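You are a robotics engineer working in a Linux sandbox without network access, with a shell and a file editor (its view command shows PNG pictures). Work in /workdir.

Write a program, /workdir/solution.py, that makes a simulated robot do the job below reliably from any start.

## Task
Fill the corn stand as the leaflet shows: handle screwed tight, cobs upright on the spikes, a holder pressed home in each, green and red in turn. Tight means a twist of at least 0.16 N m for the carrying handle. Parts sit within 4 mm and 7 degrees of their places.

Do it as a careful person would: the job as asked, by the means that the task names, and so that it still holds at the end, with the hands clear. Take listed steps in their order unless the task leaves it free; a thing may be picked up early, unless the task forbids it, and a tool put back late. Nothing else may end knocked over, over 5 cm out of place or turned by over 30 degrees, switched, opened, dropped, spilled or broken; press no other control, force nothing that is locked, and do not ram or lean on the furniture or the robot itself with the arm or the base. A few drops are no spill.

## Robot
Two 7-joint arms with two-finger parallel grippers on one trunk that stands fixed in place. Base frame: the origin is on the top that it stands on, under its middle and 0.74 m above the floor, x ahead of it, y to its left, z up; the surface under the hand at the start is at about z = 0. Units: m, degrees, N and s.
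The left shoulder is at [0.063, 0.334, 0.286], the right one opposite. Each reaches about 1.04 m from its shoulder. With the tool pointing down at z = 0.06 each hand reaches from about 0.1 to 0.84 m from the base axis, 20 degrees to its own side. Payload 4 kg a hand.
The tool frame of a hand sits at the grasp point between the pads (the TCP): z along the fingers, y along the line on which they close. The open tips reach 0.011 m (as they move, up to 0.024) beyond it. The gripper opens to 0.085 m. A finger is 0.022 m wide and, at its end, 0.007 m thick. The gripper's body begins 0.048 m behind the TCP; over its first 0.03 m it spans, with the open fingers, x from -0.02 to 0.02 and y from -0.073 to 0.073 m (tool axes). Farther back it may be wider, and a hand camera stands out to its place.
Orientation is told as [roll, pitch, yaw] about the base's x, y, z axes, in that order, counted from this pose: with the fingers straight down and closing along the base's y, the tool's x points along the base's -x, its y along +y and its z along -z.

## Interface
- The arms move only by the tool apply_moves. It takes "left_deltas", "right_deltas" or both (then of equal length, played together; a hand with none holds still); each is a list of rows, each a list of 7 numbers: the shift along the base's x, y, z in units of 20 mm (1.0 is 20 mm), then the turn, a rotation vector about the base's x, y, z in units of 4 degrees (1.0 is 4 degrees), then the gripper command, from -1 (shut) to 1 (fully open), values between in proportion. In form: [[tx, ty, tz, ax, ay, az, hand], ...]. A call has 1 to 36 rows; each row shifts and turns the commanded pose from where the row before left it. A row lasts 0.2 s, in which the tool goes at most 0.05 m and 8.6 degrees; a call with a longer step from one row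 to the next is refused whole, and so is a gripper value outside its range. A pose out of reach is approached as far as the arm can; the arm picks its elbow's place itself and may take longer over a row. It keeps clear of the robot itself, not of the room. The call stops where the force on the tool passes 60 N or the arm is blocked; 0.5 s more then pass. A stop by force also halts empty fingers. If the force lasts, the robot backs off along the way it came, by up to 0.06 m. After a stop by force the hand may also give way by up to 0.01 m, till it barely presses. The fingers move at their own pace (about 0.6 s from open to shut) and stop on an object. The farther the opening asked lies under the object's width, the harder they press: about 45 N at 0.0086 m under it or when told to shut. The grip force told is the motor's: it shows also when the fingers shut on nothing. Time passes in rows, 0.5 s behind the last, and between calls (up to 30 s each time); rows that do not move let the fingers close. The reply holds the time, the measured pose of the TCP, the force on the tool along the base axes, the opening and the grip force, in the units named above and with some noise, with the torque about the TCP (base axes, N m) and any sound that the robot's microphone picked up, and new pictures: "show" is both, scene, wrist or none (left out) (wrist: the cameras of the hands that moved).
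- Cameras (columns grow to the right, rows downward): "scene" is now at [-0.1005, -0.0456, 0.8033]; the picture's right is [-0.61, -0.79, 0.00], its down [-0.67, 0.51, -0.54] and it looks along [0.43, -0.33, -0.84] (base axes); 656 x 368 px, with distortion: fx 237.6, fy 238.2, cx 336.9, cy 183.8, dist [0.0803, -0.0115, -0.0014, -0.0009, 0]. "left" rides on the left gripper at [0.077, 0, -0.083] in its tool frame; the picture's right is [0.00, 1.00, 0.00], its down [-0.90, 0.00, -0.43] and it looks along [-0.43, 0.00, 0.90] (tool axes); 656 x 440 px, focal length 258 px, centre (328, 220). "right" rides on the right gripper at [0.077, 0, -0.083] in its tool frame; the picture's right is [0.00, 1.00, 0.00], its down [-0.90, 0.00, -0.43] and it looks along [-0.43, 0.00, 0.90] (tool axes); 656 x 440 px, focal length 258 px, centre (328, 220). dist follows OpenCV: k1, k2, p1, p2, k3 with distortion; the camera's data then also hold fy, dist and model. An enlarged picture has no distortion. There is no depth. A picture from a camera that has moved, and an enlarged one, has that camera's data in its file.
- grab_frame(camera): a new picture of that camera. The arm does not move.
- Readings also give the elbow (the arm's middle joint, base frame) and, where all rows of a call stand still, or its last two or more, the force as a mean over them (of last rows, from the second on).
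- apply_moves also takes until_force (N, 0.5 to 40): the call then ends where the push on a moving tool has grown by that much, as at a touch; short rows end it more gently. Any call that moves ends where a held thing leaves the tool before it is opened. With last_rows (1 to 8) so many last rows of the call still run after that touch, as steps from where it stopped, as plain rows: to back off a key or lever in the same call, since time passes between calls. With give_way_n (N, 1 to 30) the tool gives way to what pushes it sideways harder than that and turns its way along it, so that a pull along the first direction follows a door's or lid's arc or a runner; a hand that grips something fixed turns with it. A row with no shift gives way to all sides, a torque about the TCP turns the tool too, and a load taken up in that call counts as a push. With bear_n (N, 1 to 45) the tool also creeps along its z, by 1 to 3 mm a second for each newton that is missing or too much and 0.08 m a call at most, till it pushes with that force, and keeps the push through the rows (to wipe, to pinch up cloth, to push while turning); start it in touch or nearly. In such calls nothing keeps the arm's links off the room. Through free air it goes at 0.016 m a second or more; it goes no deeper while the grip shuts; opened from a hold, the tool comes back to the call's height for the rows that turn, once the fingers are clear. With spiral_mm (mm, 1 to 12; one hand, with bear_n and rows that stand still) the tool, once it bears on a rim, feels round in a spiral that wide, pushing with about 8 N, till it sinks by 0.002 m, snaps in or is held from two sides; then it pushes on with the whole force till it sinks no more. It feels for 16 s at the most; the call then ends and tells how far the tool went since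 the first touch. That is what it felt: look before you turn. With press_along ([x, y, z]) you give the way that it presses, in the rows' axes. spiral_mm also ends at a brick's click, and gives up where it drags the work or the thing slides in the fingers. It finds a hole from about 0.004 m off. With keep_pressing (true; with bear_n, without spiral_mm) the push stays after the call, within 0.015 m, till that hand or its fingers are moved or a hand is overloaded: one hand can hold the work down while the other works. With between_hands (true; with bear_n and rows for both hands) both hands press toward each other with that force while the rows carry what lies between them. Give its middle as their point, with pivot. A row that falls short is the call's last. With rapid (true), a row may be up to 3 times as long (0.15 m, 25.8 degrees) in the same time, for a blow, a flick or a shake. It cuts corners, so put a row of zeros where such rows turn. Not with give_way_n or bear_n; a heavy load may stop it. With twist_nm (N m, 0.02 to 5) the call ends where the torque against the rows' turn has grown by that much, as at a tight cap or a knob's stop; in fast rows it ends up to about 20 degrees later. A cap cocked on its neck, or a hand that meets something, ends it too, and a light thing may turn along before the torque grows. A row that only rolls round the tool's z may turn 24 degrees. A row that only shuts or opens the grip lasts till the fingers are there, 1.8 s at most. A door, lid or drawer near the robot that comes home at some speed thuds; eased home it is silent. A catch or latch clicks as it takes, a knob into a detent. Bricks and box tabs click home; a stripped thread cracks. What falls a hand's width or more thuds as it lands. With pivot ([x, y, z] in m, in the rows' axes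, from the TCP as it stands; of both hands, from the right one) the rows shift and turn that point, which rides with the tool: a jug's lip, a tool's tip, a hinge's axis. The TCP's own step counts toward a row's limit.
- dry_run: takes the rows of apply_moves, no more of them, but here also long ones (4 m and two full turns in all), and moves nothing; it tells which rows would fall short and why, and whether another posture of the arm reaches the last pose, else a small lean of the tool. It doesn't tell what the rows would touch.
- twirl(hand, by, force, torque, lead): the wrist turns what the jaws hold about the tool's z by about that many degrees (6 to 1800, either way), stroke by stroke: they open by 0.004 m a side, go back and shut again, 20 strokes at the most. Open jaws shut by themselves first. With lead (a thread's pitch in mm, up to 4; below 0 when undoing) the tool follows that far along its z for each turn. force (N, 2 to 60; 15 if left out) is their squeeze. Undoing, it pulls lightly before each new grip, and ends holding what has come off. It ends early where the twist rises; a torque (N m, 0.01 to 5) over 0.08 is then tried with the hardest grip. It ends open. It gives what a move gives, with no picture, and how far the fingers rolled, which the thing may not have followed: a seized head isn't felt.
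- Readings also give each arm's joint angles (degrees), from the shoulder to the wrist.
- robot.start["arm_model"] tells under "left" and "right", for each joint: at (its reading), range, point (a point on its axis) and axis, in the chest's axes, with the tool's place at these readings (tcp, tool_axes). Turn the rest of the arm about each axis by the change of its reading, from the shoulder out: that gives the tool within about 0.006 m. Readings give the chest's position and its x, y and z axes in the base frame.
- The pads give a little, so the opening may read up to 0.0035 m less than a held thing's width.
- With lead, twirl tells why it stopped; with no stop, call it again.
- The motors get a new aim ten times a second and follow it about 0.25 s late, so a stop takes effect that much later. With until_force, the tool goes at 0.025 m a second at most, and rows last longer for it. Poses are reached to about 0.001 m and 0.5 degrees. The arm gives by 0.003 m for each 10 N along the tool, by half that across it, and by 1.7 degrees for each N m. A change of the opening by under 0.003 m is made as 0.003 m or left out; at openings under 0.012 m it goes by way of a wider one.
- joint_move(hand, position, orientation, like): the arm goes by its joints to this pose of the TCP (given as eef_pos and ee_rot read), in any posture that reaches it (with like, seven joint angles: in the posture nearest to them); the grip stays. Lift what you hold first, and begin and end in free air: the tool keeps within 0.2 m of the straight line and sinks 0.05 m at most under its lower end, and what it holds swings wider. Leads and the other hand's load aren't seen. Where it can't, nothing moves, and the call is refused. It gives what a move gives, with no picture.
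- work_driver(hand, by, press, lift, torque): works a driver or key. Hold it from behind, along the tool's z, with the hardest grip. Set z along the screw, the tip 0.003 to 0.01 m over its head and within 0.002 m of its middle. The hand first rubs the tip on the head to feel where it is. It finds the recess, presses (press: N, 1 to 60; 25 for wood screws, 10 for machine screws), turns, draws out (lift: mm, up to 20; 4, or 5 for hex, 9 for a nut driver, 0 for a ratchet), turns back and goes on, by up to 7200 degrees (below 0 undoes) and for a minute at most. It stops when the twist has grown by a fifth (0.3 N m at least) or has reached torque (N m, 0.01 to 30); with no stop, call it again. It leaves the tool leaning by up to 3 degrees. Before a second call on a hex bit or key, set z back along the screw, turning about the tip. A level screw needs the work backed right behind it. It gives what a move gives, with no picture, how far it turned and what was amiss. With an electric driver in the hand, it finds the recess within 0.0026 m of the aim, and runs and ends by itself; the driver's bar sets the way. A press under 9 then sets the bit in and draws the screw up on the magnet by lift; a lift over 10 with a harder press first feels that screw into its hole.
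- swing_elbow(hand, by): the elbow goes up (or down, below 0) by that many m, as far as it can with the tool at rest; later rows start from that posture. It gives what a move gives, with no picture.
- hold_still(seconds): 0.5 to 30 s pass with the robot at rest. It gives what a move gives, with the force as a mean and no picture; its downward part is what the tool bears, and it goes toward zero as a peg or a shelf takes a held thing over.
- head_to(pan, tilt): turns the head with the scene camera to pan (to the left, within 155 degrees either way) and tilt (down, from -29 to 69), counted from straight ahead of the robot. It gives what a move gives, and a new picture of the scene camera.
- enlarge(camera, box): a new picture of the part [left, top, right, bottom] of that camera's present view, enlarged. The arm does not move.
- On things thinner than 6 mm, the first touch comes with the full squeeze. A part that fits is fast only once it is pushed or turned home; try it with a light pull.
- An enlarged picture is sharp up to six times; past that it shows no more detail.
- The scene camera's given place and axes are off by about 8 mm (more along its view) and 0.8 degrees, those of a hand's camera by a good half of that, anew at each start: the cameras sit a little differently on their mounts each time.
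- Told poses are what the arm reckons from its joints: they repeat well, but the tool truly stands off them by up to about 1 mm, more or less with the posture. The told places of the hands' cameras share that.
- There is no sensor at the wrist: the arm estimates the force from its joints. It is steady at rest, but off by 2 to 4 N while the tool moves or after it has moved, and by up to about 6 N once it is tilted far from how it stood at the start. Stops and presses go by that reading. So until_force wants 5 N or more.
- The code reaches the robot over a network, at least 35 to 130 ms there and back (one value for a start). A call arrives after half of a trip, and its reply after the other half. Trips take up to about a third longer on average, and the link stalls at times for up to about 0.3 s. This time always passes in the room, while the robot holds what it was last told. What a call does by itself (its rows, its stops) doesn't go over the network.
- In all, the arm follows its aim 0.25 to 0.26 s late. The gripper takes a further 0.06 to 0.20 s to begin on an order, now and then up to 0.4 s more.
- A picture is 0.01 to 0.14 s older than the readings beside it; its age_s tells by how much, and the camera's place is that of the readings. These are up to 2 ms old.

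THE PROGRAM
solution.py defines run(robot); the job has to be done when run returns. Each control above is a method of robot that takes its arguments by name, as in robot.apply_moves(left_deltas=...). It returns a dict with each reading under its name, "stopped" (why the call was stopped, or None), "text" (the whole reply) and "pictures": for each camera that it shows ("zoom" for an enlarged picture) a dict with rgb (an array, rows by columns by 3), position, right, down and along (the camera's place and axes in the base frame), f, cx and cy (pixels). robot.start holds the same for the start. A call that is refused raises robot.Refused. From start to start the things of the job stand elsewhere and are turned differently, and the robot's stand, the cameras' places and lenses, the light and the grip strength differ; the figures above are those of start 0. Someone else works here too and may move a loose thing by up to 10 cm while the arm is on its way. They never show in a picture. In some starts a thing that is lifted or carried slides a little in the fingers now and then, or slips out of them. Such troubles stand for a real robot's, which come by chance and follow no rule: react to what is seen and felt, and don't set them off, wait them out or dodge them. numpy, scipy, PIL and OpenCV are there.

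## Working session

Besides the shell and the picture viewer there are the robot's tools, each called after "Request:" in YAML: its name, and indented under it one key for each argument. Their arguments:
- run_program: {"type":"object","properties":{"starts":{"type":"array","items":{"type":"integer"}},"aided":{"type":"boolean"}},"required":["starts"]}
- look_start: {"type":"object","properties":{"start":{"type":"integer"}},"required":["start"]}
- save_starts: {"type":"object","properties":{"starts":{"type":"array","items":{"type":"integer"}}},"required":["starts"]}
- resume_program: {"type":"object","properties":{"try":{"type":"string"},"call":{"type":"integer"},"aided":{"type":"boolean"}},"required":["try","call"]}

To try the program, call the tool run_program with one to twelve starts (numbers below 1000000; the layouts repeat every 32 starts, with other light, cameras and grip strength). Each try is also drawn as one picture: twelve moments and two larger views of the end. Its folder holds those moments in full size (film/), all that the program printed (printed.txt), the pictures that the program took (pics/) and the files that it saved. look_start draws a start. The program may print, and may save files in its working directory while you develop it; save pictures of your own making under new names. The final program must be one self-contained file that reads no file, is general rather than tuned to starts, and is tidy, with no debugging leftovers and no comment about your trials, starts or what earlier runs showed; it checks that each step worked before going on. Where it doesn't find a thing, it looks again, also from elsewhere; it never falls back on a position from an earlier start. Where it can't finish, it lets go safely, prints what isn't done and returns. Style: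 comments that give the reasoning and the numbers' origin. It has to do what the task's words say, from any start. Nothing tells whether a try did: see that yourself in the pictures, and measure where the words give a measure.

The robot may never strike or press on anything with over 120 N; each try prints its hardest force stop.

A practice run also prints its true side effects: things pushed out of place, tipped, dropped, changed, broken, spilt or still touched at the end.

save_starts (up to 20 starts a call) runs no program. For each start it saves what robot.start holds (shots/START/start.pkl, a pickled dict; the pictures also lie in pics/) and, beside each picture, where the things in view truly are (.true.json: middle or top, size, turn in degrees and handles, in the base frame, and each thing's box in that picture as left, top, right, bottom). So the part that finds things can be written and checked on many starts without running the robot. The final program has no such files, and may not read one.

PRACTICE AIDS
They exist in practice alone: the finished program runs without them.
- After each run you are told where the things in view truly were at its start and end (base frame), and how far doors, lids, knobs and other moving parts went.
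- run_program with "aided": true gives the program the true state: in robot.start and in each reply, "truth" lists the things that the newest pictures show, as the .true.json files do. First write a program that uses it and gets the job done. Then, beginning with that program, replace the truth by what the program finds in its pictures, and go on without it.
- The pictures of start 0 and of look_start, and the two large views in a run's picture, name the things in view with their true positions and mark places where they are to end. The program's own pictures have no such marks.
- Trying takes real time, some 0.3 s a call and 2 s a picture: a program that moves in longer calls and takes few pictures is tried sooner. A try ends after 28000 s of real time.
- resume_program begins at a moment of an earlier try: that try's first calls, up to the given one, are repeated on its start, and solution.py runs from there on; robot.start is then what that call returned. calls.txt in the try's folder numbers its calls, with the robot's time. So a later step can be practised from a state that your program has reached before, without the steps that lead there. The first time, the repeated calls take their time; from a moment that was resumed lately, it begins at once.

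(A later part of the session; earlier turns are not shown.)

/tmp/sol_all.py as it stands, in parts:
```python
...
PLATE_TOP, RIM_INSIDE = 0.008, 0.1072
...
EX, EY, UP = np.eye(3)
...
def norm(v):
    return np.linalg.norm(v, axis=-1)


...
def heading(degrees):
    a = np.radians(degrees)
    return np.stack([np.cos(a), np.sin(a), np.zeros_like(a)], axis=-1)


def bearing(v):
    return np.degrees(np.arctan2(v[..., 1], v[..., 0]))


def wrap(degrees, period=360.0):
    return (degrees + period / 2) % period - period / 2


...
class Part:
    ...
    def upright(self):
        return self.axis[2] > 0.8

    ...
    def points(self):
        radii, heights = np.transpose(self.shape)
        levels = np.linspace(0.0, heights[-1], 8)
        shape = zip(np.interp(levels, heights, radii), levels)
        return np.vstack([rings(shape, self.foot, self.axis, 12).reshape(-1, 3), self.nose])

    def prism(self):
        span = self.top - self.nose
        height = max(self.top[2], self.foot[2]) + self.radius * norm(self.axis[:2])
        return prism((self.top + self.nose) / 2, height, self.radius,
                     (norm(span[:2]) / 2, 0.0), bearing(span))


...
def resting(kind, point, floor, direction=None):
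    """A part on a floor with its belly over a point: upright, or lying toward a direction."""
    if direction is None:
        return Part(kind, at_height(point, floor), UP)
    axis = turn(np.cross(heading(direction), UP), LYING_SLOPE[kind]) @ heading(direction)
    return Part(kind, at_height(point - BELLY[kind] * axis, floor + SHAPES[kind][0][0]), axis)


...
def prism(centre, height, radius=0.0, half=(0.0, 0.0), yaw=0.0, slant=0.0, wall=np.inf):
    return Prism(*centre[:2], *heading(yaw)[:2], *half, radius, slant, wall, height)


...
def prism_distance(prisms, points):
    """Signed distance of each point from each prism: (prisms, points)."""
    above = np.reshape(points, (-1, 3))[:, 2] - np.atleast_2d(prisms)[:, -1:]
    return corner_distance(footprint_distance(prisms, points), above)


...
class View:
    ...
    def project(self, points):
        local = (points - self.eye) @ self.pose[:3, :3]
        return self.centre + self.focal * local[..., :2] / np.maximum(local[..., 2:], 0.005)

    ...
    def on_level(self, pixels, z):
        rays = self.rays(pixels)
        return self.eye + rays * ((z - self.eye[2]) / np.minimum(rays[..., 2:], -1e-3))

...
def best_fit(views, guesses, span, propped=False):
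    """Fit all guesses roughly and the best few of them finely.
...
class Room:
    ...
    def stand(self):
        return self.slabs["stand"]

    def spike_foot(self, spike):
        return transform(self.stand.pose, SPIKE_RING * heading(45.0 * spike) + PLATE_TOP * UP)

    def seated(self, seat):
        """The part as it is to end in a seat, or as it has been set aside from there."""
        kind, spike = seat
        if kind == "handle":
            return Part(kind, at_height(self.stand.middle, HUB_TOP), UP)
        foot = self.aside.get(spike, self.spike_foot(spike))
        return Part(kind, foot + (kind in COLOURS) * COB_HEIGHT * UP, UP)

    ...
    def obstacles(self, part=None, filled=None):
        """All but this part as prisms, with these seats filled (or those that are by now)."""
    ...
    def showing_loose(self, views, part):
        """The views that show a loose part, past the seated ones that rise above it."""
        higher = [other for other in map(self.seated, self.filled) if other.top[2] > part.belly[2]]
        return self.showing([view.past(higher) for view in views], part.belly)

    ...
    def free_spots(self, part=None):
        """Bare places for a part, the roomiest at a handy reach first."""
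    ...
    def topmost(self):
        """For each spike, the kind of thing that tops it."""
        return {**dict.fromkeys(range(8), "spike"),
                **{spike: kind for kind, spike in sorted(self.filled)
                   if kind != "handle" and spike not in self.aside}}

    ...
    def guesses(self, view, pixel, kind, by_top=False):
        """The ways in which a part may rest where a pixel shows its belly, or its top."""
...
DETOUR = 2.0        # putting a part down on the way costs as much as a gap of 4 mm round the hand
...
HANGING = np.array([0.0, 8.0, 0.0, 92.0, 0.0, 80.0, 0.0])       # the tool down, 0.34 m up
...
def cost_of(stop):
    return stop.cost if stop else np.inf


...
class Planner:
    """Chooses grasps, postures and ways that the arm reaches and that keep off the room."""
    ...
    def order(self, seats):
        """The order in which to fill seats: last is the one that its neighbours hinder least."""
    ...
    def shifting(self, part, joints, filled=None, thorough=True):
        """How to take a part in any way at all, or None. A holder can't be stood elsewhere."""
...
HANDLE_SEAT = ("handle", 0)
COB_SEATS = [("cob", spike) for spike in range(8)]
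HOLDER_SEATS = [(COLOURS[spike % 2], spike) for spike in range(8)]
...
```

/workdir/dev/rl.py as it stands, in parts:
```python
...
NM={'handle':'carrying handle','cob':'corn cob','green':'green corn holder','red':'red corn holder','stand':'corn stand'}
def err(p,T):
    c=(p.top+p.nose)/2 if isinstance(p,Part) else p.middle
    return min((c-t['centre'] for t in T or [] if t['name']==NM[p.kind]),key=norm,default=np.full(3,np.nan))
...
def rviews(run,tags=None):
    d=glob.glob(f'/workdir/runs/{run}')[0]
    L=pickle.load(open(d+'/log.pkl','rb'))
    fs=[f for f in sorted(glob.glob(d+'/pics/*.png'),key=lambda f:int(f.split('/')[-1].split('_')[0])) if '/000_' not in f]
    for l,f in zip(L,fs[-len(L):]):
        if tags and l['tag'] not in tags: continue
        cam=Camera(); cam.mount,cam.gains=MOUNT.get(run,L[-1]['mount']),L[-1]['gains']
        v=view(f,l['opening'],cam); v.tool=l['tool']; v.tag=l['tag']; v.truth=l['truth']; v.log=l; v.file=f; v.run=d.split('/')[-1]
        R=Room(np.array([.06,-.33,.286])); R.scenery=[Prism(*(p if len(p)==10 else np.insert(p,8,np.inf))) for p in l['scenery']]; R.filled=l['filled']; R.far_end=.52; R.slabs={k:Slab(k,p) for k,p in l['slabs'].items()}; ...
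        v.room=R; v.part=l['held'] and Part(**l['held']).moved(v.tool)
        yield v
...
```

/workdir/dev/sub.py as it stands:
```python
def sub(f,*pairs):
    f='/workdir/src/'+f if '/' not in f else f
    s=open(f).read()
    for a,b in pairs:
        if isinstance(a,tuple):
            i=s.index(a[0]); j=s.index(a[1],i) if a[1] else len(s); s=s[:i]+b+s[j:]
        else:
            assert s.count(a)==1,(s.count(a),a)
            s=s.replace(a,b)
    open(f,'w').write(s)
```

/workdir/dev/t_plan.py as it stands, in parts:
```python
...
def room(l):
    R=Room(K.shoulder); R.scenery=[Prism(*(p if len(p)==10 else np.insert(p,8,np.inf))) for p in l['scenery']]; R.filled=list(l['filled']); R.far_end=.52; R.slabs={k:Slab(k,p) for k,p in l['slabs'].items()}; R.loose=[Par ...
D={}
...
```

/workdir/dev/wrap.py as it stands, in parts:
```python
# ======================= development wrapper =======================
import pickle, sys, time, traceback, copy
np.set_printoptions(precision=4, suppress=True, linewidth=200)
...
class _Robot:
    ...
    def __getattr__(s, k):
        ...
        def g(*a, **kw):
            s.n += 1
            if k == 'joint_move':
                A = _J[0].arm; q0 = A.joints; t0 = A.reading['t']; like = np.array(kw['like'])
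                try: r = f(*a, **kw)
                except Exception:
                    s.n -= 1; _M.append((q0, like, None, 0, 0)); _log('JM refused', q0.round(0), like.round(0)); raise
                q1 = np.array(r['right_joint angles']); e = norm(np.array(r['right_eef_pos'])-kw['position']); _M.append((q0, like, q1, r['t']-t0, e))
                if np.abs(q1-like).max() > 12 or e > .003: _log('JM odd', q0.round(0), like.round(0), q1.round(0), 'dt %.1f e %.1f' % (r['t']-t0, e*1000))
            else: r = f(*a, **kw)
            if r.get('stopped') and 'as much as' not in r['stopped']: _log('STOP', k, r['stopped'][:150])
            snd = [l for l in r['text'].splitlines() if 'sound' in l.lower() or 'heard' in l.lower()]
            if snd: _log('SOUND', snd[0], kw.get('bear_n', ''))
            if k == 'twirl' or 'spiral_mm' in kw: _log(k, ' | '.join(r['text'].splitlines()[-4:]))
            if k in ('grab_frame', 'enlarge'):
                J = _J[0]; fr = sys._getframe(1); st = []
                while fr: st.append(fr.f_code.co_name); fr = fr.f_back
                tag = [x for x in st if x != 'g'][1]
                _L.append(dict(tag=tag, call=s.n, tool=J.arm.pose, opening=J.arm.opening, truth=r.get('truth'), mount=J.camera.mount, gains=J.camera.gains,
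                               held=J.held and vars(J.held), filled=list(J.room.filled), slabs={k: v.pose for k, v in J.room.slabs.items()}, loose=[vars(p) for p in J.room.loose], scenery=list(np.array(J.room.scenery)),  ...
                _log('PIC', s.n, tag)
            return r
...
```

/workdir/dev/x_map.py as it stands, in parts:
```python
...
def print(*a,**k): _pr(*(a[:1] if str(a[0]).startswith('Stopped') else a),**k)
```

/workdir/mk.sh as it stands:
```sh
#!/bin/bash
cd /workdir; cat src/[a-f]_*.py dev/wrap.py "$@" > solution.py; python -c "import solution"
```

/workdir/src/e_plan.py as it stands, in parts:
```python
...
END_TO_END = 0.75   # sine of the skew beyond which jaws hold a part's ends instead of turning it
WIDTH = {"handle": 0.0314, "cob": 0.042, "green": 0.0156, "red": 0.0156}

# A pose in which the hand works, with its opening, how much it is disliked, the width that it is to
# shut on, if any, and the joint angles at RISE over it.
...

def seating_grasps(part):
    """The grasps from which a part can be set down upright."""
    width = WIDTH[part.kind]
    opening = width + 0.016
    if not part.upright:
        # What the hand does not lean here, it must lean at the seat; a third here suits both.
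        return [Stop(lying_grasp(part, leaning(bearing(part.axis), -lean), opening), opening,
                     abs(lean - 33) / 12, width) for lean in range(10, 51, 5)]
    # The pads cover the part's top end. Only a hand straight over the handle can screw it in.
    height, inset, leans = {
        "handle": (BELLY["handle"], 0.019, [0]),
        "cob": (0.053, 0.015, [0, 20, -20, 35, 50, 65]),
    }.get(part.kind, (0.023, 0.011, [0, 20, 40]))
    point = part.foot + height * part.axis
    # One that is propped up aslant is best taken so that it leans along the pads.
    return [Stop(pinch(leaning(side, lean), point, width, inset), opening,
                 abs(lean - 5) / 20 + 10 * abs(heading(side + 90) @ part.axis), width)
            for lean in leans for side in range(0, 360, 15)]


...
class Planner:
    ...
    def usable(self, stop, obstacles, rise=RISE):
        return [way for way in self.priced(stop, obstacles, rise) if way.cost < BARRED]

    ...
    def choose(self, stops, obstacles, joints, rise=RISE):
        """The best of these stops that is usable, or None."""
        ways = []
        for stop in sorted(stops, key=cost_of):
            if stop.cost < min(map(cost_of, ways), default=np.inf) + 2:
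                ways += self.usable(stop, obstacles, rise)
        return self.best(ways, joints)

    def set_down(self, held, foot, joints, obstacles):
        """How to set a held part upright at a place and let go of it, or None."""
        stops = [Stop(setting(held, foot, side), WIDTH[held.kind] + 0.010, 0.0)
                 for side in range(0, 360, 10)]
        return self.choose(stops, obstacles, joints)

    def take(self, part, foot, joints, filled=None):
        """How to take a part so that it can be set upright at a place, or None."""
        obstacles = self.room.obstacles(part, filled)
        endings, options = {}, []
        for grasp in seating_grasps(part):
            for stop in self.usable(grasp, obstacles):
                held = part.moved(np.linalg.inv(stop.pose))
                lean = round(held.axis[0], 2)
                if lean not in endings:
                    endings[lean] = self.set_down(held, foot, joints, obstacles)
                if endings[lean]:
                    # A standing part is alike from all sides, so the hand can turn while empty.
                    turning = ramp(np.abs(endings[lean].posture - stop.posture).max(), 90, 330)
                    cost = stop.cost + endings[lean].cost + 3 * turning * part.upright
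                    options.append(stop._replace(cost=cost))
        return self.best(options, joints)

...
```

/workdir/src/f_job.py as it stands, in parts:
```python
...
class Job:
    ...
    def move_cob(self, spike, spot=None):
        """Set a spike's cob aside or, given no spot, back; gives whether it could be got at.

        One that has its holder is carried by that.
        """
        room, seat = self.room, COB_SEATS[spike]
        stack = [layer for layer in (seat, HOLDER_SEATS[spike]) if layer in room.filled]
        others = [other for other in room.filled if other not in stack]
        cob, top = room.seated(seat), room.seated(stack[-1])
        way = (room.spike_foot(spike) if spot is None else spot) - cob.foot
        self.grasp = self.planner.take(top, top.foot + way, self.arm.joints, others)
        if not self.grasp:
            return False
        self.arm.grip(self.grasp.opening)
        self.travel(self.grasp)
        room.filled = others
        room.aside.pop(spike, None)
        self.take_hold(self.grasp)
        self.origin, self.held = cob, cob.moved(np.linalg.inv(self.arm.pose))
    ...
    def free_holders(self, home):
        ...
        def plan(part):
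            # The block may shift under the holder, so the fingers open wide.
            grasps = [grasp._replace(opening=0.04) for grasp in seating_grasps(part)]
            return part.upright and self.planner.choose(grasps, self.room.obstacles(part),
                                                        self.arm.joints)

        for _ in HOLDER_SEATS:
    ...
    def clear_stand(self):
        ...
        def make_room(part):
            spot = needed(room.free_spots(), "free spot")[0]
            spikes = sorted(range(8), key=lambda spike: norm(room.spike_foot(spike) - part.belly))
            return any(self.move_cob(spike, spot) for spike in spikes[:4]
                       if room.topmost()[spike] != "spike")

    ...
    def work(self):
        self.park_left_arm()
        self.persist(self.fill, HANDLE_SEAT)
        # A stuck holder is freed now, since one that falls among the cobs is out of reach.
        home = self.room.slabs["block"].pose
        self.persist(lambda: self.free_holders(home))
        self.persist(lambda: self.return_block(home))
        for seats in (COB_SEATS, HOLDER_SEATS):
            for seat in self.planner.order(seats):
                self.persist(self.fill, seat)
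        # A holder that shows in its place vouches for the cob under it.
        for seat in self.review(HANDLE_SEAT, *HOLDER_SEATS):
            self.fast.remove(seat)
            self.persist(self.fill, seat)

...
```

View /tmp/pm.png

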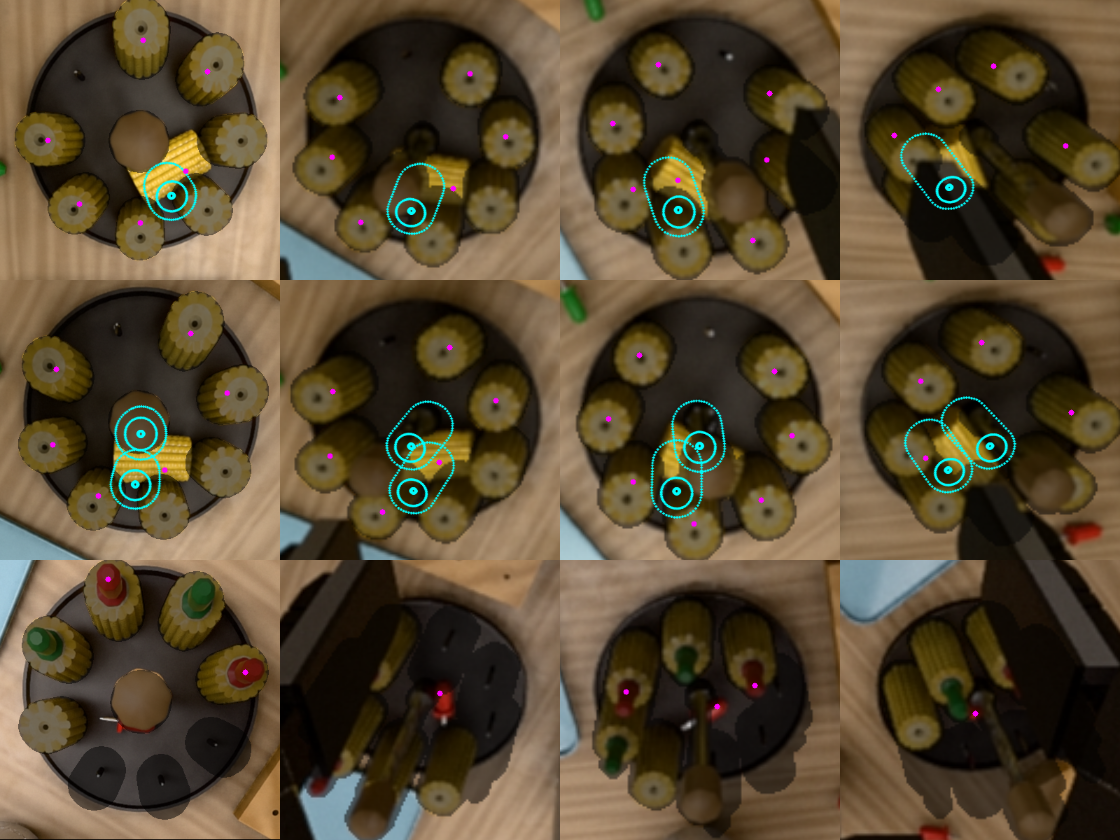

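```bash
cd /workdir/dev && cat > t_ring6.py <<'E'
from rl import *
from multiprocessing import Pool
def one(a):
    run,kind=a; V=list(rviews(run,['examine','survey'])); G=[list(g) for t,g in itertools.groupby(V,key=lambda v:v.tag) if t=='examine']; out=[run]
    for E in G[:9]:
        R=E[0].room
        if len(R.filled)<6: continue
        E=[v for v in E if norm(v.on_level(np.array(v.size[::-1])/2,.03)-R.stand.middle)<.08][:3]
        if not E: continue
        T=[t for v in E for t in v.truth if t['name']==NM[kind] and norm(np.array(t['centre'])-R.stand.middle)<.065]
        if not T: continue
        c=np.array(T[0]['centre']); rng=np.random.default_rng(1)
        for k in range(2):
            p=resting(kind,c+.02*heading(rng.uniform(0,360)),PLATE_TOP); W=R.showing_loose(E,p)
            if not W: out.append('noview'); continue
            for span in (.012,.0225):
                q=best_fit(W,[p]+R.guesses(W[0],W[0].project(p.belly),kind),span,propped=len(W)>1); out.append('%d:%.2f/%.0f'%(len(W),q.match,norm(err(q,T))*1000))
            out.append('|')
    return ' '.join(out)
for s in Pool(2).map(one,[('054_start4107','cob'),('052_start4007','cob')],1): print(s)
E
time python t_ring6.py
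```

```text
054_start4107 3:0.61/1 3:0.62/1 | 2:0.65/1 2:0.64/1 | 3:0.60/1 3:0.63/1 | 2:0.70/7 2:0.69/2 | 3:0.63/3 3:0.64/2 | 2:0.68/2 2:0.67/8 | 3:0.62/1 3:0.61/1 | 2:0.69/5 2:0.69/2 | 3:0.57/1 3:0.58/1 | 2:0.69/5 2:0.68/2 | 3:0.58/1 3:0.58/1 | 2:0.72/4 2:0.59/3 | 3:0.54/2 3:0.55/1 | 2:0.70/4 2:0.71/8 |
052_start4007 2:0.66/1 2:0.67/2 | 2:0.67/2 2:0.67/2 | 2:0.73/2 2:0.73/2 | 2:0.78/5 2:0.73/2 | 2:0.74/2 2:0.74/2 | 2:0.74/2 2:0.74/2 | 2:0.68/1 2:0.70/1 | 2:0.70/1 2:0.69/1 | 2:0.71/1 2:0.70/1 | 3:0.68/1 3:0.70/1 |
real	0m38.215s
user	0m50.853s
sys	0m6.248s
```

```bash
cd /workdir/dev && python - <<'E'
from sub import sub
sub('e_plan.py',
('''def seating_grasps(part):
    """The grasps from which a part can be set down upright."""
    width = WIDTH[part.kind]
    opening = width + 0.016
''','''def seating_grasps(part, play=PLAY_LOOSE):
    """The grasps from which a part can be set down upright."""
    width = WIDTH[part.kind]
    opening = width + play
'''),
('''WIDTH = {"handle": 0.0314, "cob": 0.042, "green": 0.0156, "red": 0.0156}
''','''WIDTH = {"handle": 0.0314, "cob": 0.042, "green": 0.0156, "red": 0.0156}
PLAY_LOOSE, PLAY_SEATED = 0.016, 0.010      # of the open jaws; a seat's place is better known
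'''),
("WIDTH[held.kind] + 0.010, 0.0)","WIDTH[held.kind] + PLAY_SEATED, 0.0)"),
("    def take(self, part, foot, joints, filled=None):","    def take(self, part, foot, joints, filled=None, play=PLAY_LOOSE):"),
("""        for grasp in seating_grasps(part):
            for stop in self.usable(grasp, obstacles):""","""        for grasp in seating_grasps(part, play):
            for stop in self.usable(grasp, obstacles):"""))
sub('f_job.py',
("top.foot + way, self.arm.joints, others)","top.foot + way, self.arm.joints, others, PLAY_SEATED)"),
("""            grasps = [grasp._replace(opening=0.04) for grasp in seating_grasps(part)]
            return part.upright and self.planner.choose(grasps, self.room.obstacles(part),
                                                        self.arm.joints)
""","""            return part.upright and self.planner.choose(
                seating_grasps(part, play=0.0244), self.room.obstacles(part), self.arm.joints)
""".replace('0.0244','0.025')),
("""            return any(self.move_cob(spike, spot) for spike in spikes[:4]
""","""            return any(self.move_cob(spike, spot) for spike in spikes
"""))
E
cat t_ring.py; sed -n 1,400p /workdir/src/b_arm.py | sed -n 1,110p
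```

```text
from t_plan import *
import copy
def one(i):
    rng=np.random.default_rng(i); R=copy.deepcopy(D[int(rng.choice(list(D)))]); R.loose=[]; kind='cob' if i%4==3 else 'red'
    n=int(rng.integers(0,8))*(kind=='red'); P=Planner(K,R); R.filled=[HANDLE_SEAT,*COB_SEATS]; R.filled+=[HOLDER_SEATS[k] for k in rng.permutation(8)[:n]]
    while True:
        r=rng.uniform(.02,.06); a=rng.uniform(-180,180); p=resting(kind,R.stand.middle+r*heading(a),PLATE_TOP,rng.uniform(0,360))
        if prism_distance(np.array([R.seated(s).prism() for s in R.filled]),p.points()).min()>-.004-.004*(kind=='cob'): break
    R.loose=[p]; t=time.time(); out=[]
    for s in sorted(COB_SEATS,key=lambda s:norm(R.seated(s).foot-p.belly))[:5]:
        R.filled=[f for f in R.filled if f[1]!=s[1] or f[0]=='handle']; g=P.shifting(p,HANGING); out.append('%.1f/%.1f'%(cost_of(g),cost_of(P.rolling(p,HANGING))))
        if cost_of(g)<7: break
    return '%d %s n%d r%.0f a%.0f dir%.0f %s t%.0f'%(i,kind,n,r*1000,a,wrap(bearing(p.axis)-a),out,time.time()-t)
if __name__=='__main__':
    for s in Pool(2).map(one,range(int(sys.argv[1])),1): print(s)
# ---------------------------------------------------------------------------------------------
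# The hand and the arm
# ---------------------------------------------------------------------------------------------
FULLY_OPEN = 0.085
PAD_HALF = 0.011
CAMERA_AT = np.array([0.077, 0.0, -0.083])      # nominal, in the tool frame


def tip_reach(opening):
    """How far the tips reach past the TCP: they ride on 57.5 mm links, 11 mm when fully open."""
    return np.sqrt(0.0575 ** 2 - (opening / 2 - 0.0055) ** 2) - 0.033


def hand_solids(opening):
    """The hand as convex solids in the tool frame, measured in side views of the other hand.

    Each solid lies between two rectangles, given as (x from, x to, y from, y to, z).
    """
    gap, tip = opening / 2, tip_reach(opening)

    def box(x0, x1, y0, y1, z0, z1):
        return (x0, x1, y0, y1, z0), (x0, x1, y0, y1, z1)

    finger = [
        box(-PAD_HALF, PAD_HALF, gap, gap + 0.007, tip, tip - 0.038),
        box(-PAD_HALF, PAD_HALF, gap + 0.002, gap + 0.0135, tip - 0.005, tip - 0.040),
        box(-0.0145, 0.0145, gap + 0.001, gap + 0.032, tip - 0.040, tip - 0.058),
        ((-0.02, 0.02, gap + 0.001, gap + 0.015, tip - 0.044), (-0.02, 0.02, 0.006, 0.02, -0.08)),
        ((-0.016, 0.016, gap + 0.015, gap + 0.034, tip - 0.044),
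         (-0.018, 0.018, 0.048, 0.066 + gap / 6, -0.065)),
        box(-0.018, 0.018, 0.040, 0.066 + gap / 6, -0.065, -0.092),
    ]
    mirrored = [tuple((x0, x1, -y1, -y0, z) for x0, x1, y0, y1, z in solid) for solid in finger]
    return finger + mirrored + [
        ((-0.02, 0.02, -0.022, 0.022, -0.047), (-0.02, 0.02, -0.048, 0.048, -0.080)),  # palm
        box(-0.056, -0.030, -0.020, 0.020, -0.077, -0.117),     # box on the back of the hand
        box(0.062, 0.099, -0.015, 0.015, -0.079, -0.116),       # camera
        box(0.035, 0.081, -0.047, 0.047, -0.137, -0.161),       # ledge over the camera
    ]


def solid_points(solid, spacing):
    """Points on the surface of one of the hand's solids."""
    near, far = np.array(solid)
    sizes = near[1] - near[0], near[3] - near[2], near[4] - far[4]
    steps = [np.linspace(0, 1, int(np.ceil(size / spacing)) + 1) for size in sizes]
    grid = np.array(list(itertools.product(*steps)))
    u, v, w = grid[((grid == 0) | (grid == 1)).any(axis=1)].T
    x0, x1, y0, y1, z = (near + w[:, None] * (far - near)).T
    return np.stack([x0 + u * (x1 - x0), y0 + v * (y1 - y0), z], axis=1)


@lru_cache(maxsize=None)
def hand_points(opening_mm):
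    """The hand's surface. No part fits between the points, nor, at the fingertips, a rim."""
    solids = [solid_points(solid, 0.0045 if solid[0][1] == PAD_HALF else 0.012)
              for solid in hand_solids(opening_mm / 1000)]
    barrel = [(0.039, -back) for back in np.arange(0.095, 0.25, 0.02)]
    return np.vstack(solids + [rings(barrel, np.zeros(3), UP, 16).reshape(-1, 3)])


def swept(opening, width):
    """Points that the ends of the pads pass as they shut from an opening on a width."""
    x, side, gap, back = np.meshgrid(np.linspace(-PAD_HALF, PAD_HALF, 6), (-1, 1),
                                     np.linspace(width, opening, 6), (0.0, 0.005, 0.01))
    return np.stack([x, side * gap / 2, tip_reach(gap) - back], axis=-1).reshape(-1, 3)


class Kinematics:
    """The right arm with its elbow straight up: a turret, two links and a ball wrist.

    The joints' sideways offsets cancel to about 1 mm, which is ample for choosing postures.
    """

    def __init__(self, start):
        model = start["arm_model"]["right"]
        points, axes = np.array(model["point"]), np.array(model["axis"])
        self.shoulder = at_height(points[0], points[1][2]) + start["chest position"]
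        self.upper = abs((points[3] - points[1]) @ axes[2])
        self.fore = abs((points[5] - points[3]) @ axes[4])
        self.hand = abs((model["tcp"] - points[5]) @ axes[6])
        # Keep off the stops: the arm's own choice of elbow differs by a few degrees.
        margin = np.array([10.0, 5.0, 0.0, 3.0, 10.0, 5.0, 4.0])
        self.low, self.high = np.transpose(model["range"]) + [margin, -margin]
        self.low[3] = 20.0      # a straighter elbow follows a line badly

    def forward(self, q):
        """The tool's pose, the elbow and the wrist at these joint angles."""
        upper = turn(UP, q[0]) @ turn(EY, q[1])
        fore = upper @ turn(UP, -q[2]) @ turn(EY, q[3])
        tool = fore @ turn(UP, -q[4]) @ turn(EY, q[5]) @ turn(UP, 180.0 - q[6])
        elbow = self.shoulder + self.upper * upper[:, 2]
        wrist = elbow + self.fore * fore[:, 2]
        return make_pose(tool, wrist + self.hand * tool[:, 2]), elbow, wrist

    def track(self, start, goal):
        """Points that the TCP passes while the joints turn evenly from one posture to another."""
        return np.array([self.forward(q)[0][:3, 3] for q in np.linspace(start, goal, 9)])

    def reaching(self, point, link):
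        """The first four joint angles that put the end of a link from the elbow at a point.

        The link is told in the forearm's axes. A point out of reach gives a straight arm.
        """
        way, length = point - self.shoulder, norm(link[::2])
        out = np.sqrt(max(norm(way[:2]) ** 2 - link[1] ** 2, 0.0))
        cos = (out ** 2 + way[2] ** 2 - self.upper ** 2 - length ** 2) / (2 * self.upper * length)
        bend = np.arccos(np.clip(cos, -1.0, 1.0))
        inner = np.arctan2(length * np.sin(bend), self.upper + length * np.cos(bend))
        return np.degrees([np.arctan2(way[1], way[0]) - np.arctan2(link[1], out),
```

```bash
cd /workdir/dev && cat > t_ring7.py <<'E'
from t_plan import *
import copy as cp
def one(i):
    rng=np.random.default_rng(i); R=cp.deepcopy(D[int(rng.choice(list(D)))]); R.loose=[]; R.aside={}; kind='cob' if i%3==2 else 'red'
    n=int(rng.integers(0,8))*(kind=='red'); P=Planner(K,R); R.filled=[HANDLE_SEAT]; 
    R.filled+=P.order(COB_SEATS)[:7 if kind=='cob' else 8]; R.filled+=P.order(HOLDER_SEATS)[:n] if n else []
    while True:
        r=rng.uniform(.02,.06); a=rng.uniform(-180,180); p=resting(kind,R.stand.middle+r*heading(a),PLATE_TOP,rng.uniform(0,360))
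        if prism_distance(np.array([R.seated(s).prism() for s in R.filled]),p.points()).min()>-.004-.004*(kind=='cob'): break
    R.loose=[p]; t=time.time(); out=[]
    def mv(spike,spot=None):
        stack=[l for l in (COB_SEATS[spike],HOLDER_SEATS[spike]) if l in R.filled]; others=[o for o in R.filled if o not in stack]
        cob,top=R.seated(stack[0]),R.seated(stack[-1]); way=(R.spike_foot(spike) if spot is None else spot)-cob.foot
        g=P.take(top,top.foot+way,HANGING,others,PLAY_SEATED)
        if g:
            R.aside.pop(spike,None)
            if spot is not None: R.aside[spike]=spot
        out.append('%s%d%s'%('+-'[spot is not None],spike,'(%.0f)'%g.cost if g else 'x')); return bool(g)
    for _ in range(9):
        g=P.shifting(p,HANGING); out.append('g%.1f'%cost_of(g))
        if cost_of(g)<=DETOUR*(2+len(R.aside)): break
        spot=R.free_spots()[0]
        if not any(mv(s,spot) for s in sorted(range(8),key=lambda s:norm(R.spike_foot(s)-p.belly)) if R.topmost()[s]!='spike'): break
    R.loose=[]; k=len(R.aside)
    for s in reversed(list(R.aside)): mv(s)
    return '%d %s n%d r%.0f a%.0f dir%.0f k%d %s t%.0f'%(i,kind,n,r*1000,a,wrap(bearing(p.axis)-a),k,' '.join(out),time.time()-t)
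if __name__=='__main__':
    for s in Pool(2).map(one,range(int(sys.argv[1])),1): print(s)
E
time python t_ring7.py 18
```

```text
0 red n5 r31 a-165 dir171 k8 ginf -4(4) ginf -5x -3x -6(1) ginf -5(2) ginf -3x -2x -7(0) ginf -3x -2x -1(0) ginf -3x -2(1) ginf -3(2) ginf -0(0) ginf +0(0) +3(2) +2(1) +1(0) +7(0) +5(2) +6(1) +4(3) t57
1 red n4 r32 a-28 dir-34 k3 ginf -7(3) ginf -0(0) g10.8 -6(0) g7.6 +6(0) +0(0) +7(3) t38
2 cob n0 r32 a113 dir-80 k4 ginf -3x -2x -4x -1(5) ginf -3x -2x -4x -5(3) ginf -3x -2x -4x -0(0) ginf -3x -2x -4x -6(1) ginf -3x -2x -4x +6(1) +0(0) +5(3) +1(3) t35
3 red n0 r29 a108 dir101 k3 ginf -2(3) ginf -3(2) ginf -1(0) g9.5 +1(0) +3(2) +2(4) t30
4 red n7 r27 a134 dir62 k4 ginf -3x -2(1) ginf -3(2) ginf -4(3) ginf -1(0) g11.5 +1(0) +4(3) +3(2) +2(1) t35
5 cob n0 r36 a-3 dir-114 k3 ginf -0(6) g8.0 -1x -6(5) g8.2 -1x -2(3) g6.8 +2(4) +6(1) +0(0) t29
6 red n4 r33 a65 dir-21 k3 ginf -1(0) ginf -2(1) g8.9 -0(0) g6.6 +0(0) +2(1) +1(0) t30
7 red n5 r32 a134 dir-133 k4 ginf -3(0) ginf -2(0) ginf -4(0) ginf -1(0) g11.1 +1(0) +4(0) +2(0) +3(0) t39
8 cob n0 r55 a-39 dir-163 k1 g9.9 -0(4) g4.8 +0(0) t14
9 red n6 r31 a37 dir-117 k3 ginf -1(1) ginf -0(0) ginf -2(1) g7.9 +2(1) +0(0) +1(1) t36
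10 red n7 r28 a118 dir-64 k4 ginf -3(1) ginf -2(0) ginf -4(0) ginf -1(0) g10.6 +1(0) +4(0) +2(0) +3(1) t43
11 cob n0 r35 a4 dir-125 k3 ginf -0(3) g8.3 -1x -2(3) g8.6 -1x -6(5) g8.6 +6(1) +2(4) +0(0) t29
12 red n2 r58 a-112 dir176 k3 ginf -6(3) ginf -5(0) g8.2 -7(1) g6.3 +7(0) +5(0) +6(3) t35
13 red n6 r54 a112 dir-18 k2 ginf -2(1) ginf -3(1) g7.8 +3(1) +2(1) t21
14 cob n0 r41 a-45 dir-130 k2 g11.3 -0(5) g6.5 -6(5) g3.1 +6(1) +0(0) t17
15 red n5 r43 a-127 dir26 k3 ginf -5(3) ginf -6(0) g8.1 -4(0) g6.1 +4(0) +6(0) +5(5) t38
16 red n4 r37 a-146 dir-89 k3 ginf -5(3) ginf -4(0) ginf -6(0) g9.2 +6(0) +4(0) +5(3) t35
17 cob n0 r40 a-172 dir-106 k5 ginf -4x -5x -3x -6(1) ginf -4x -5x -3x -2(3) ginf -4x -5x -3(9) ginf -4x -5x -1(0) ginf -4x -5x -0(1) ginf -4x -5x +0(1) +1(0) +3(2) +2(4) +6(1) t33
real	6m48.370s
user	12m18.153s
sys	0m0.302s
```

```bash
cd /workdir/dev && sed -e 's/        g=P.take(top,top.foot+way,HANGING,others,PLAY_SEATED)/        top=top.moved(shifted(np.eye(4),.012*UP*(len(stack)==1))); g=P.take(top,top.foot+way,HANGING,others,PLAY_SEATED)/; s/range(int(sys.argv\[1\]))/[2,5,11,17,20,23]/' t_ring7.py > t_ring8.py && time python t_ring8.py
```

```text
2 cob n0 r32 a113 dir-80 k4 ginf -3(4) ginf -2(3) ginf -4(8) ginf -1(2) g4.8 +1(0) +4(3) +2(1) +3(3) t29
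5 cob n0 r36 a-3 dir-114 k2 ginf -0(1) g8.0 -1(2) g4.4 +1(0) +0(0) t19
11 cob n0 r35 a4 dir-125 k2 ginf -0(1) g8.3 -1(2) g4.1 +1(0) +0(0) t20
17 cob n0 r40 a-172 dir-106 k4 ginf -4x -5(5) ginf -4(6) ginf -3(5) ginf -6(1) g2.7 +6(1) +3(3) +4(3) +5(3) t24
20 cob n0 r45 a-12 dir119 k2 g7.9 -0(2) g7.8 -1(2) g5.0 +1(0) +0(0) t20
23 cob n0 r29 a78 dir91 k3 ginf -2(4) ginf -1(1) g9.6 -3(3) g7.1 +3(1) +1(0) +2(1) t27
real	1m37.450s
user	2m43.033s
sys	0m0.222s
```

```bash
cd /workdir/dev && python - <<'E'
from sub import sub
sub('f_job.py',
("""        One that has its holder is carried by that.
""","""        One that has its holder is carried by that. A bare one is taken 12 mm higher than usual,
        where the fingers clear a cob that lies beside it.
"""),
("""        cob, top = room.seated(seat), room.seated(stack[-1])
""","""        cob, *holder = map(room.seated, stack)
        top = holder[0] if holder else replace(cob, foot=cob.foot + 0.012 * UP)
"""),
("        # A stuck holder is freed now, since one that falls among the cobs is out of reach.","        # A stuck holder is freed now, since one that falls among the cobs is hard to get at."))
E
cd .. && ./mk.sh dev/x_ring.py
```

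```text
(no output)
```

Request:
run_program:
  starts: [4104,4107,4108,4115]
  aided: true

```text
start 4104: the program ran to its end; ended at 62 s after 29 calls; force stops 0; side effects: none; picture: runs/055_start4104/film.png
truly, at the start (base frame, m): corn stand middle [0.26, -0.37, 0.02], turned -90.0 degrees; corn cob middle [0.16, -0.063, 0.038], turned -89.0 degrees; corn cob middle [0.161, -0.131, 0.038], turned -49.0 degrees; corn cob middle [0.161, -0.199, 0.038], turned -9.0 degrees; corn cob middle [0.242, -0.063, 0.038], turned 31.0 degrees; corn cob middle [0.243, -0.199, 0.038], turned 71.0 degrees; corn cob middle [0.324, -0.062, 0.038], turned 111.0 degrees; corn cob middle [0.325, -0.13, 0.038], turned 151.0 degrees; corn cob middle [0.325, -0.198, 0.038], turned -169.0 degrees; carrying handle middle [0.32, -0.61, 0.101], turned 90.0 degrees; green corn holder middle [0.06, -0.705, 0.01], turned -168.0 degrees; green corn holder middle [0.414, -0.414, 0.01], turned 154.0 degrees; red corn holder middle [0.354, -0.741, 0.01], turned -35.0 degrees; red corn holder middle [0.04, -0.601, 0.01], turned 163.0 degrees; red corn holder middle [0.406, -0.563, 0.01], turned -65.0 degrees; red corn holder middle [0.304, -0.494, 0.01], turned 147.0 degrees
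truly, at the end (base frame, m): corn stand middle [0.26, -0.37, 0.02], turned -90.0 degrees; corn cob middle [0.16, -0.063, 0.038], turned -89.0 degrees; corn cob middle [0.161, -0.131, 0.038], turned -49.0 degrees; corn cob middle [0.161, -0.199, 0.038], turned -9.0 degrees; corn cob middle [0.242, -0.063, 0.038], turned 31.0 degrees; corn cob middle [0.243, -0.199, 0.038], turned 71.0 degrees; corn cob middle [0.324, -0.062, 0.038], turned 111.0 degrees; corn cob middle [0.325, -0.13, 0.038], turned 151.0 degrees; corn cob middle [0.325, -0.198, 0.038], turned -169.0 degrees; carrying handle middle [0.32, -0.61, 0.101], turned 90.0 degrees; green corn holder middle [0.06, -0.705, 0.01], turned -168.0 degrees; green corn holder middle [0.205, -0.587, 0.033], turned 90.0 degrees; green corn holder middle [0.414, -0.414, 0.01], turned 154.0 degrees; green corn holder middle [0.088, -0.541, 0.01], turned -134.0 degrees; red corn holder middle [0.04, -0.601, 0.01], turned 163.0 degrees; red corn holder middle [0.406, -0.563, 0.01], turned -65.0 degrees
Stopped, as 'module' object is not callable. Did you mean: 'copy.copy(...)'?. Not done: handle, cob part on spike 1, cob part on spike 2, cob part on spike 3, cob part on spike 4, cob part on spike 5, cob part on spike 6, cob part on spike 7, cob part on spike 8, green part on spike 1, red part on spike 2, green part on spike 3, red part on spike 4, green part on spike 5, red part on spike 6, green part on spike 7, red part on spike 8
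t 62 cpu 8 pics 12

start 4107: the program ran to its end; ended at 59 s after 29 calls; force stops 0; side effects: none; picture: runs/055_start4107/film.png
truly, at the start (base frame, m): corn stand middle [0.31, -0.57, 0.02], turned -90.0 degrees; corn cob middle [0.245, -0.243, 0.038], turned -88.0 degrees; corn cob middle [0.248, -0.311, 0.038], turned -48.0 degrees; corn cob middle [0.25, -0.379, 0.038], turned -8.0 degrees; corn cob middle [0.327, -0.241, 0.038], turned 32.0 degrees; corn cob middle [0.332, -0.377, 0.038], turned 72.0 degrees; corn cob middle [0.409, -0.238, 0.038], turned 112.0 degrees; corn cob middle [0.411, -0.306, 0.038], turned 152.0 degrees; corn cob middle [0.414, -0.374, 0.038], turned -168.0 degrees; carrying handle middle [0.38, -0.817, 0.101], turned 89.0 degrees; green corn holder middle [0.469, -0.546, 0.01], turned -123.0 degrees; green corn holder middle [0.211, -0.735, 0.01], turned -165.0 degrees; green corn holder middle [0.143, -0.574, 0.01], turned -107.0 degrees; green corn holder middle [0.473, -0.885, 0.01], turned -76.0 degrees; red corn holder middle [0.463, -0.667, 0.01], turned 56.0 degrees; red corn holder middle [0.162, -0.663, 0.01], turned -47.0 degrees
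truly, at the end (base frame, m): corn stand middle [0.31, -0.57, 0.02], turned -90.0 degrees; corn cob middle [0.245, -0.243, 0.038], turned -88.0 degrees; corn cob middle [0.248, -0.311, 0.038], turned -48.0 degrees; corn cob middle [0.25, -0.379, 0.038], turned -8.0 degrees; corn cob middle [0.327, -0.241, 0.038], turned 32.0 degrees; corn cob middle [0.332, -0.377, 0.038], turned 72.0 degrees; corn cob middle [0.409, -0.238, 0.038], turned 112.0 degrees; corn cob middle [0.411, -0.306, 0.038], turned 152.0 degrees; corn cob middle [0.414, -0.374, 0.038], turned -168.0 degrees; carrying handle middle [0.38, -0.817, 0.101], turned 89.0 degrees; green corn holder middle [0.469, -0.546, 0.01], turned -123.0 degrees; green corn holder middle [0.211, -0.735, 0.01], turned -165.0 degrees; green corn holder middle [0.143, -0.574, 0.01], turned -107.0 degrees; green corn holder middle [0.473, -0.885, 0.01], turned -76.0 degrees; red corn holder middle [0.463, -0.667, 0.01], turned 56.0 degrees; red corn holder middle [0.162, -0.663, 0.01], turned -47.0 degrees
Stopped, as 'module' object is not callable. Did you mean: 'copy.copy(...)'?. Not done: handle, cob part on spike 1, cob part on spike 2, cob part on spike 3, cob part on spike 4, cob part on spike 5, cob part on spike 6, cob part on spike 7, cob part on spike 8, green part on spike 1, red part on spike 2, green part on spike 3, red part on spike 4, green part on spike 5, red part on spike 6, green part on spike 7, red part on spike 8
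t 58 cpu 7 pics 12

start 4108: the program ran to its end; ended at 63 s after 29 calls; force stops 0; side effects: none; picture: runs/055_start4108/film.png
truly, at the start (base frame, m): corn stand middle [0.282, -0.373, 0.02], turned -90.0 degrees; corn cob middle [0.276, -0.06, 0.038], turned -88.0 degrees; corn cob middle [0.278, -0.128, 0.038], turned -48.0 degrees; corn cob middle [0.28, -0.196, 0.038], turned -8.0 degrees; corn cob middle [0.358, -0.057, 0.038], turned 32.0 degrees; corn cob middle [0.362, -0.193, 0.038], turned 72.0 degrees; corn cob middle [0.44, -0.055, 0.038], turned 112.0 degrees; corn cob middle [0.442, -0.123, 0.038], turned 152.0 degrees; corn cob middle [0.444, -0.191, 0.038], turned -168.0 degrees; carrying handle middle [0.37, -0.61, 0.101], turned 90.0 degrees; green corn holder middle [0.325, -0.754, 0.01], turned 5.0 degrees; green corn holder middle [0.152, -0.738, 0.01], turned 152.0 degrees; green corn holder middle [0.455, -0.545, 0.01], turned 129.0 degrees; green corn holder middle [0.489, -0.714, 0.01], turned -45.0 degrees; red corn holder middle [0.442, -0.413, 0.01], turned 171.0 degrees; red corn holder middle [0.451, -0.629, 0.01], turned -164.0 degrees
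truly, at the end (base frame, m): corn stand middle [0.282, -0.373, 0.02], turned -90.0 degrees; corn cob middle [0.276, -0.06, 0.038], turned -88.0 degrees; corn cob middle [0.278, -0.128, 0.038], turned -48.0 degrees; corn cob middle [0.28, -0.196, 0.038], turned -8.0 degrees; corn cob middle [0.358, -0.057, 0.038], turned 32.0 degrees; corn cob middle [0.362, -0.193, 0.038], turned 72.0 degrees; corn cob middle [0.44, -0.055, 0.038], turned 112.0 degrees; corn cob middle [0.442, -0.123, 0.038], turned 152.0 degrees; corn cob middle [0.444, -0.191, 0.038], turned -168.0 degrees; carrying handle middle [0.37, -0.61, 0.101], turned 90.0 degrees; green corn holder middle [0.325, -0.754, 0.01], turned 5.0 degrees; green corn holder middle [0.152, -0.738, 0.01], turned 152.0 degrees; green corn holder middle [0.455, -0.545, 0.01], turned 129.0 degrees; red corn holder middle [0.128, -0.518, 0.01], turned -168.0 degrees; red corn holder middle [0.442, -0.413, 0.01], turned 171.0 degrees; red corn holder middle [0.165, -0.598, 0.01], turned 79.0 degrees
Stopped, as 'module' object is not callable. Did you mean: 'copy.copy(...)'?. Not done: handle, cob part on spike 1, cob part on spike 2, cob part on spike 3, cob part on spike 4, cob part on spike 5, cob part on spike 6, cob part on spike 7, cob part on spike 8, green part on spike 1, red part on spike 2, green part on spike 3, red part on spike 4, green part on spike 5, red part on spike 6, green part on spike 7, red part on spike 8
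t 63 cpu 8 pics 12

start 4115: the program ran to its end; ended at 62 s after 30 calls; force stops 0; side effects: none; picture: runs/055_start4115/film.png
truly, at the start (base frame, m): corn stand middle [0.31, -0.37, 0.02], turned -90.0 degrees; corn cob middle [0.202, -0.044, 0.038], turned -88.0 degrees; corn cob middle [0.204, -0.112, 0.038], turned -48.0 degrees; corn cob middle [0.206, -0.18, 0.038], turned -8.0 degrees; corn cob middle [0.284, -0.042, 0.038], turned 32.0 degrees; corn cob middle [0.288, -0.178, 0.038], turned 72.0 degrees; corn cob middle [0.366, -0.04, 0.038], turned 112.0 degrees; corn cob middle [0.368, -0.108, 0.038], turned 152.0 degrees; corn cob middle [0.369, -0.176, 0.038], turned -168.0 degrees; carrying handle middle [0.37, -0.61, 0.101], turned 90.0 degrees; green corn holder middle [0.141, -0.735, 0.01], turned -10.0 degrees; green corn holder middle [0.477, -0.697, 0.01], turned -37.0 degrees; red corn holder middle [0.444, -0.55, 0.01], turned -34.0 degrees; red corn holder middle [0.097, -0.575, 0.01], turned -171.0 degrees; red corn holder middle [0.389, -0.479, 0.01], turned -6.0 degrees; red corn holder middle [0.278, -0.756, 0.01], turned -68.0 degrees
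truly, at the end (base frame, m): corn stand middle [0.31, -0.37, 0.02], turned -90.0 degrees; corn cob middle [0.202, -0.044, 0.038], turned -88.0 degrees; corn cob middle [0.204, -0.112, 0.038], turned -48.0 degrees; corn cob middle [0.206, -0.18, 0.038], turned -8.0 degrees; corn cob middle [0.284, -0.042, 0.038], turned 32.0 degrees; corn cob middle [0.288, -0.178, 0.038], turned 72.0 degrees; corn cob middle [0.366, -0.04, 0.038], turned 112.0 degrees; corn cob middle [0.368, -0.108, 0.038], turned 152.0 degrees; corn cob middle [0.369, -0.176, 0.038], turned -168.0 degrees; carrying handle middle [0.37, -0.61, 0.101], turned 90.0 degrees; green corn holder middle [0.141, -0.735, 0.01], turned -10.0 degrees; green corn holder middle [0.088, -0.447, 0.01], turned -111.0 degrees; green corn holder middle [0.477, -0.697, 0.01], turned -37.0 degrees; green corn holder middle [0.178, -0.542, 0.01], turned -44.0 degrees; red corn holder middle [0.444, -0.55, 0.01], turned -34.0 degrees; red corn holder middle [0.097, -0.575, 0.01], turned -171.0 degrees
Stopped, as 'module' object is not callable. Did you mean: 'copy.copy(...)'?. Not done: handle, cob part on spike 1, cob part on spike 2, cob part on spike 3, cob part on spike 4, cob part on spike 5, cob part on spike 6, cob part on spike 7, cob part on spike 8, green part on spike 1, red part on spike 2, green part on spike 3, red part on spike 4, green part on spike 5, red part on spike 6, green part on spike 7, red part on spike 8
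t 62 cpu 8 pics 12
```

```bash
cd /workdir && grep -n "copy" dev/wrap.py dev/x_inj.py dev/x_ring.py; sed -i 's/^import pickle, sys, time, traceback, copy/import pickle, sys, time, traceback/' dev/wrap.py && sed -i "s/filled=list(J.room.filled),/filled=list(J.room.filled), aside=dict(J.room.aside),/" dev/wrap.py && sed -i "s/R.far_end=.52;/R.far_end=.52; R.aside=l.get('aside',{});/" dev/rl.py && ./mk.sh dev/x_ring.py
```

```text
dev/wrap.py:4:import pickle, sys, time, traceback, copy
```

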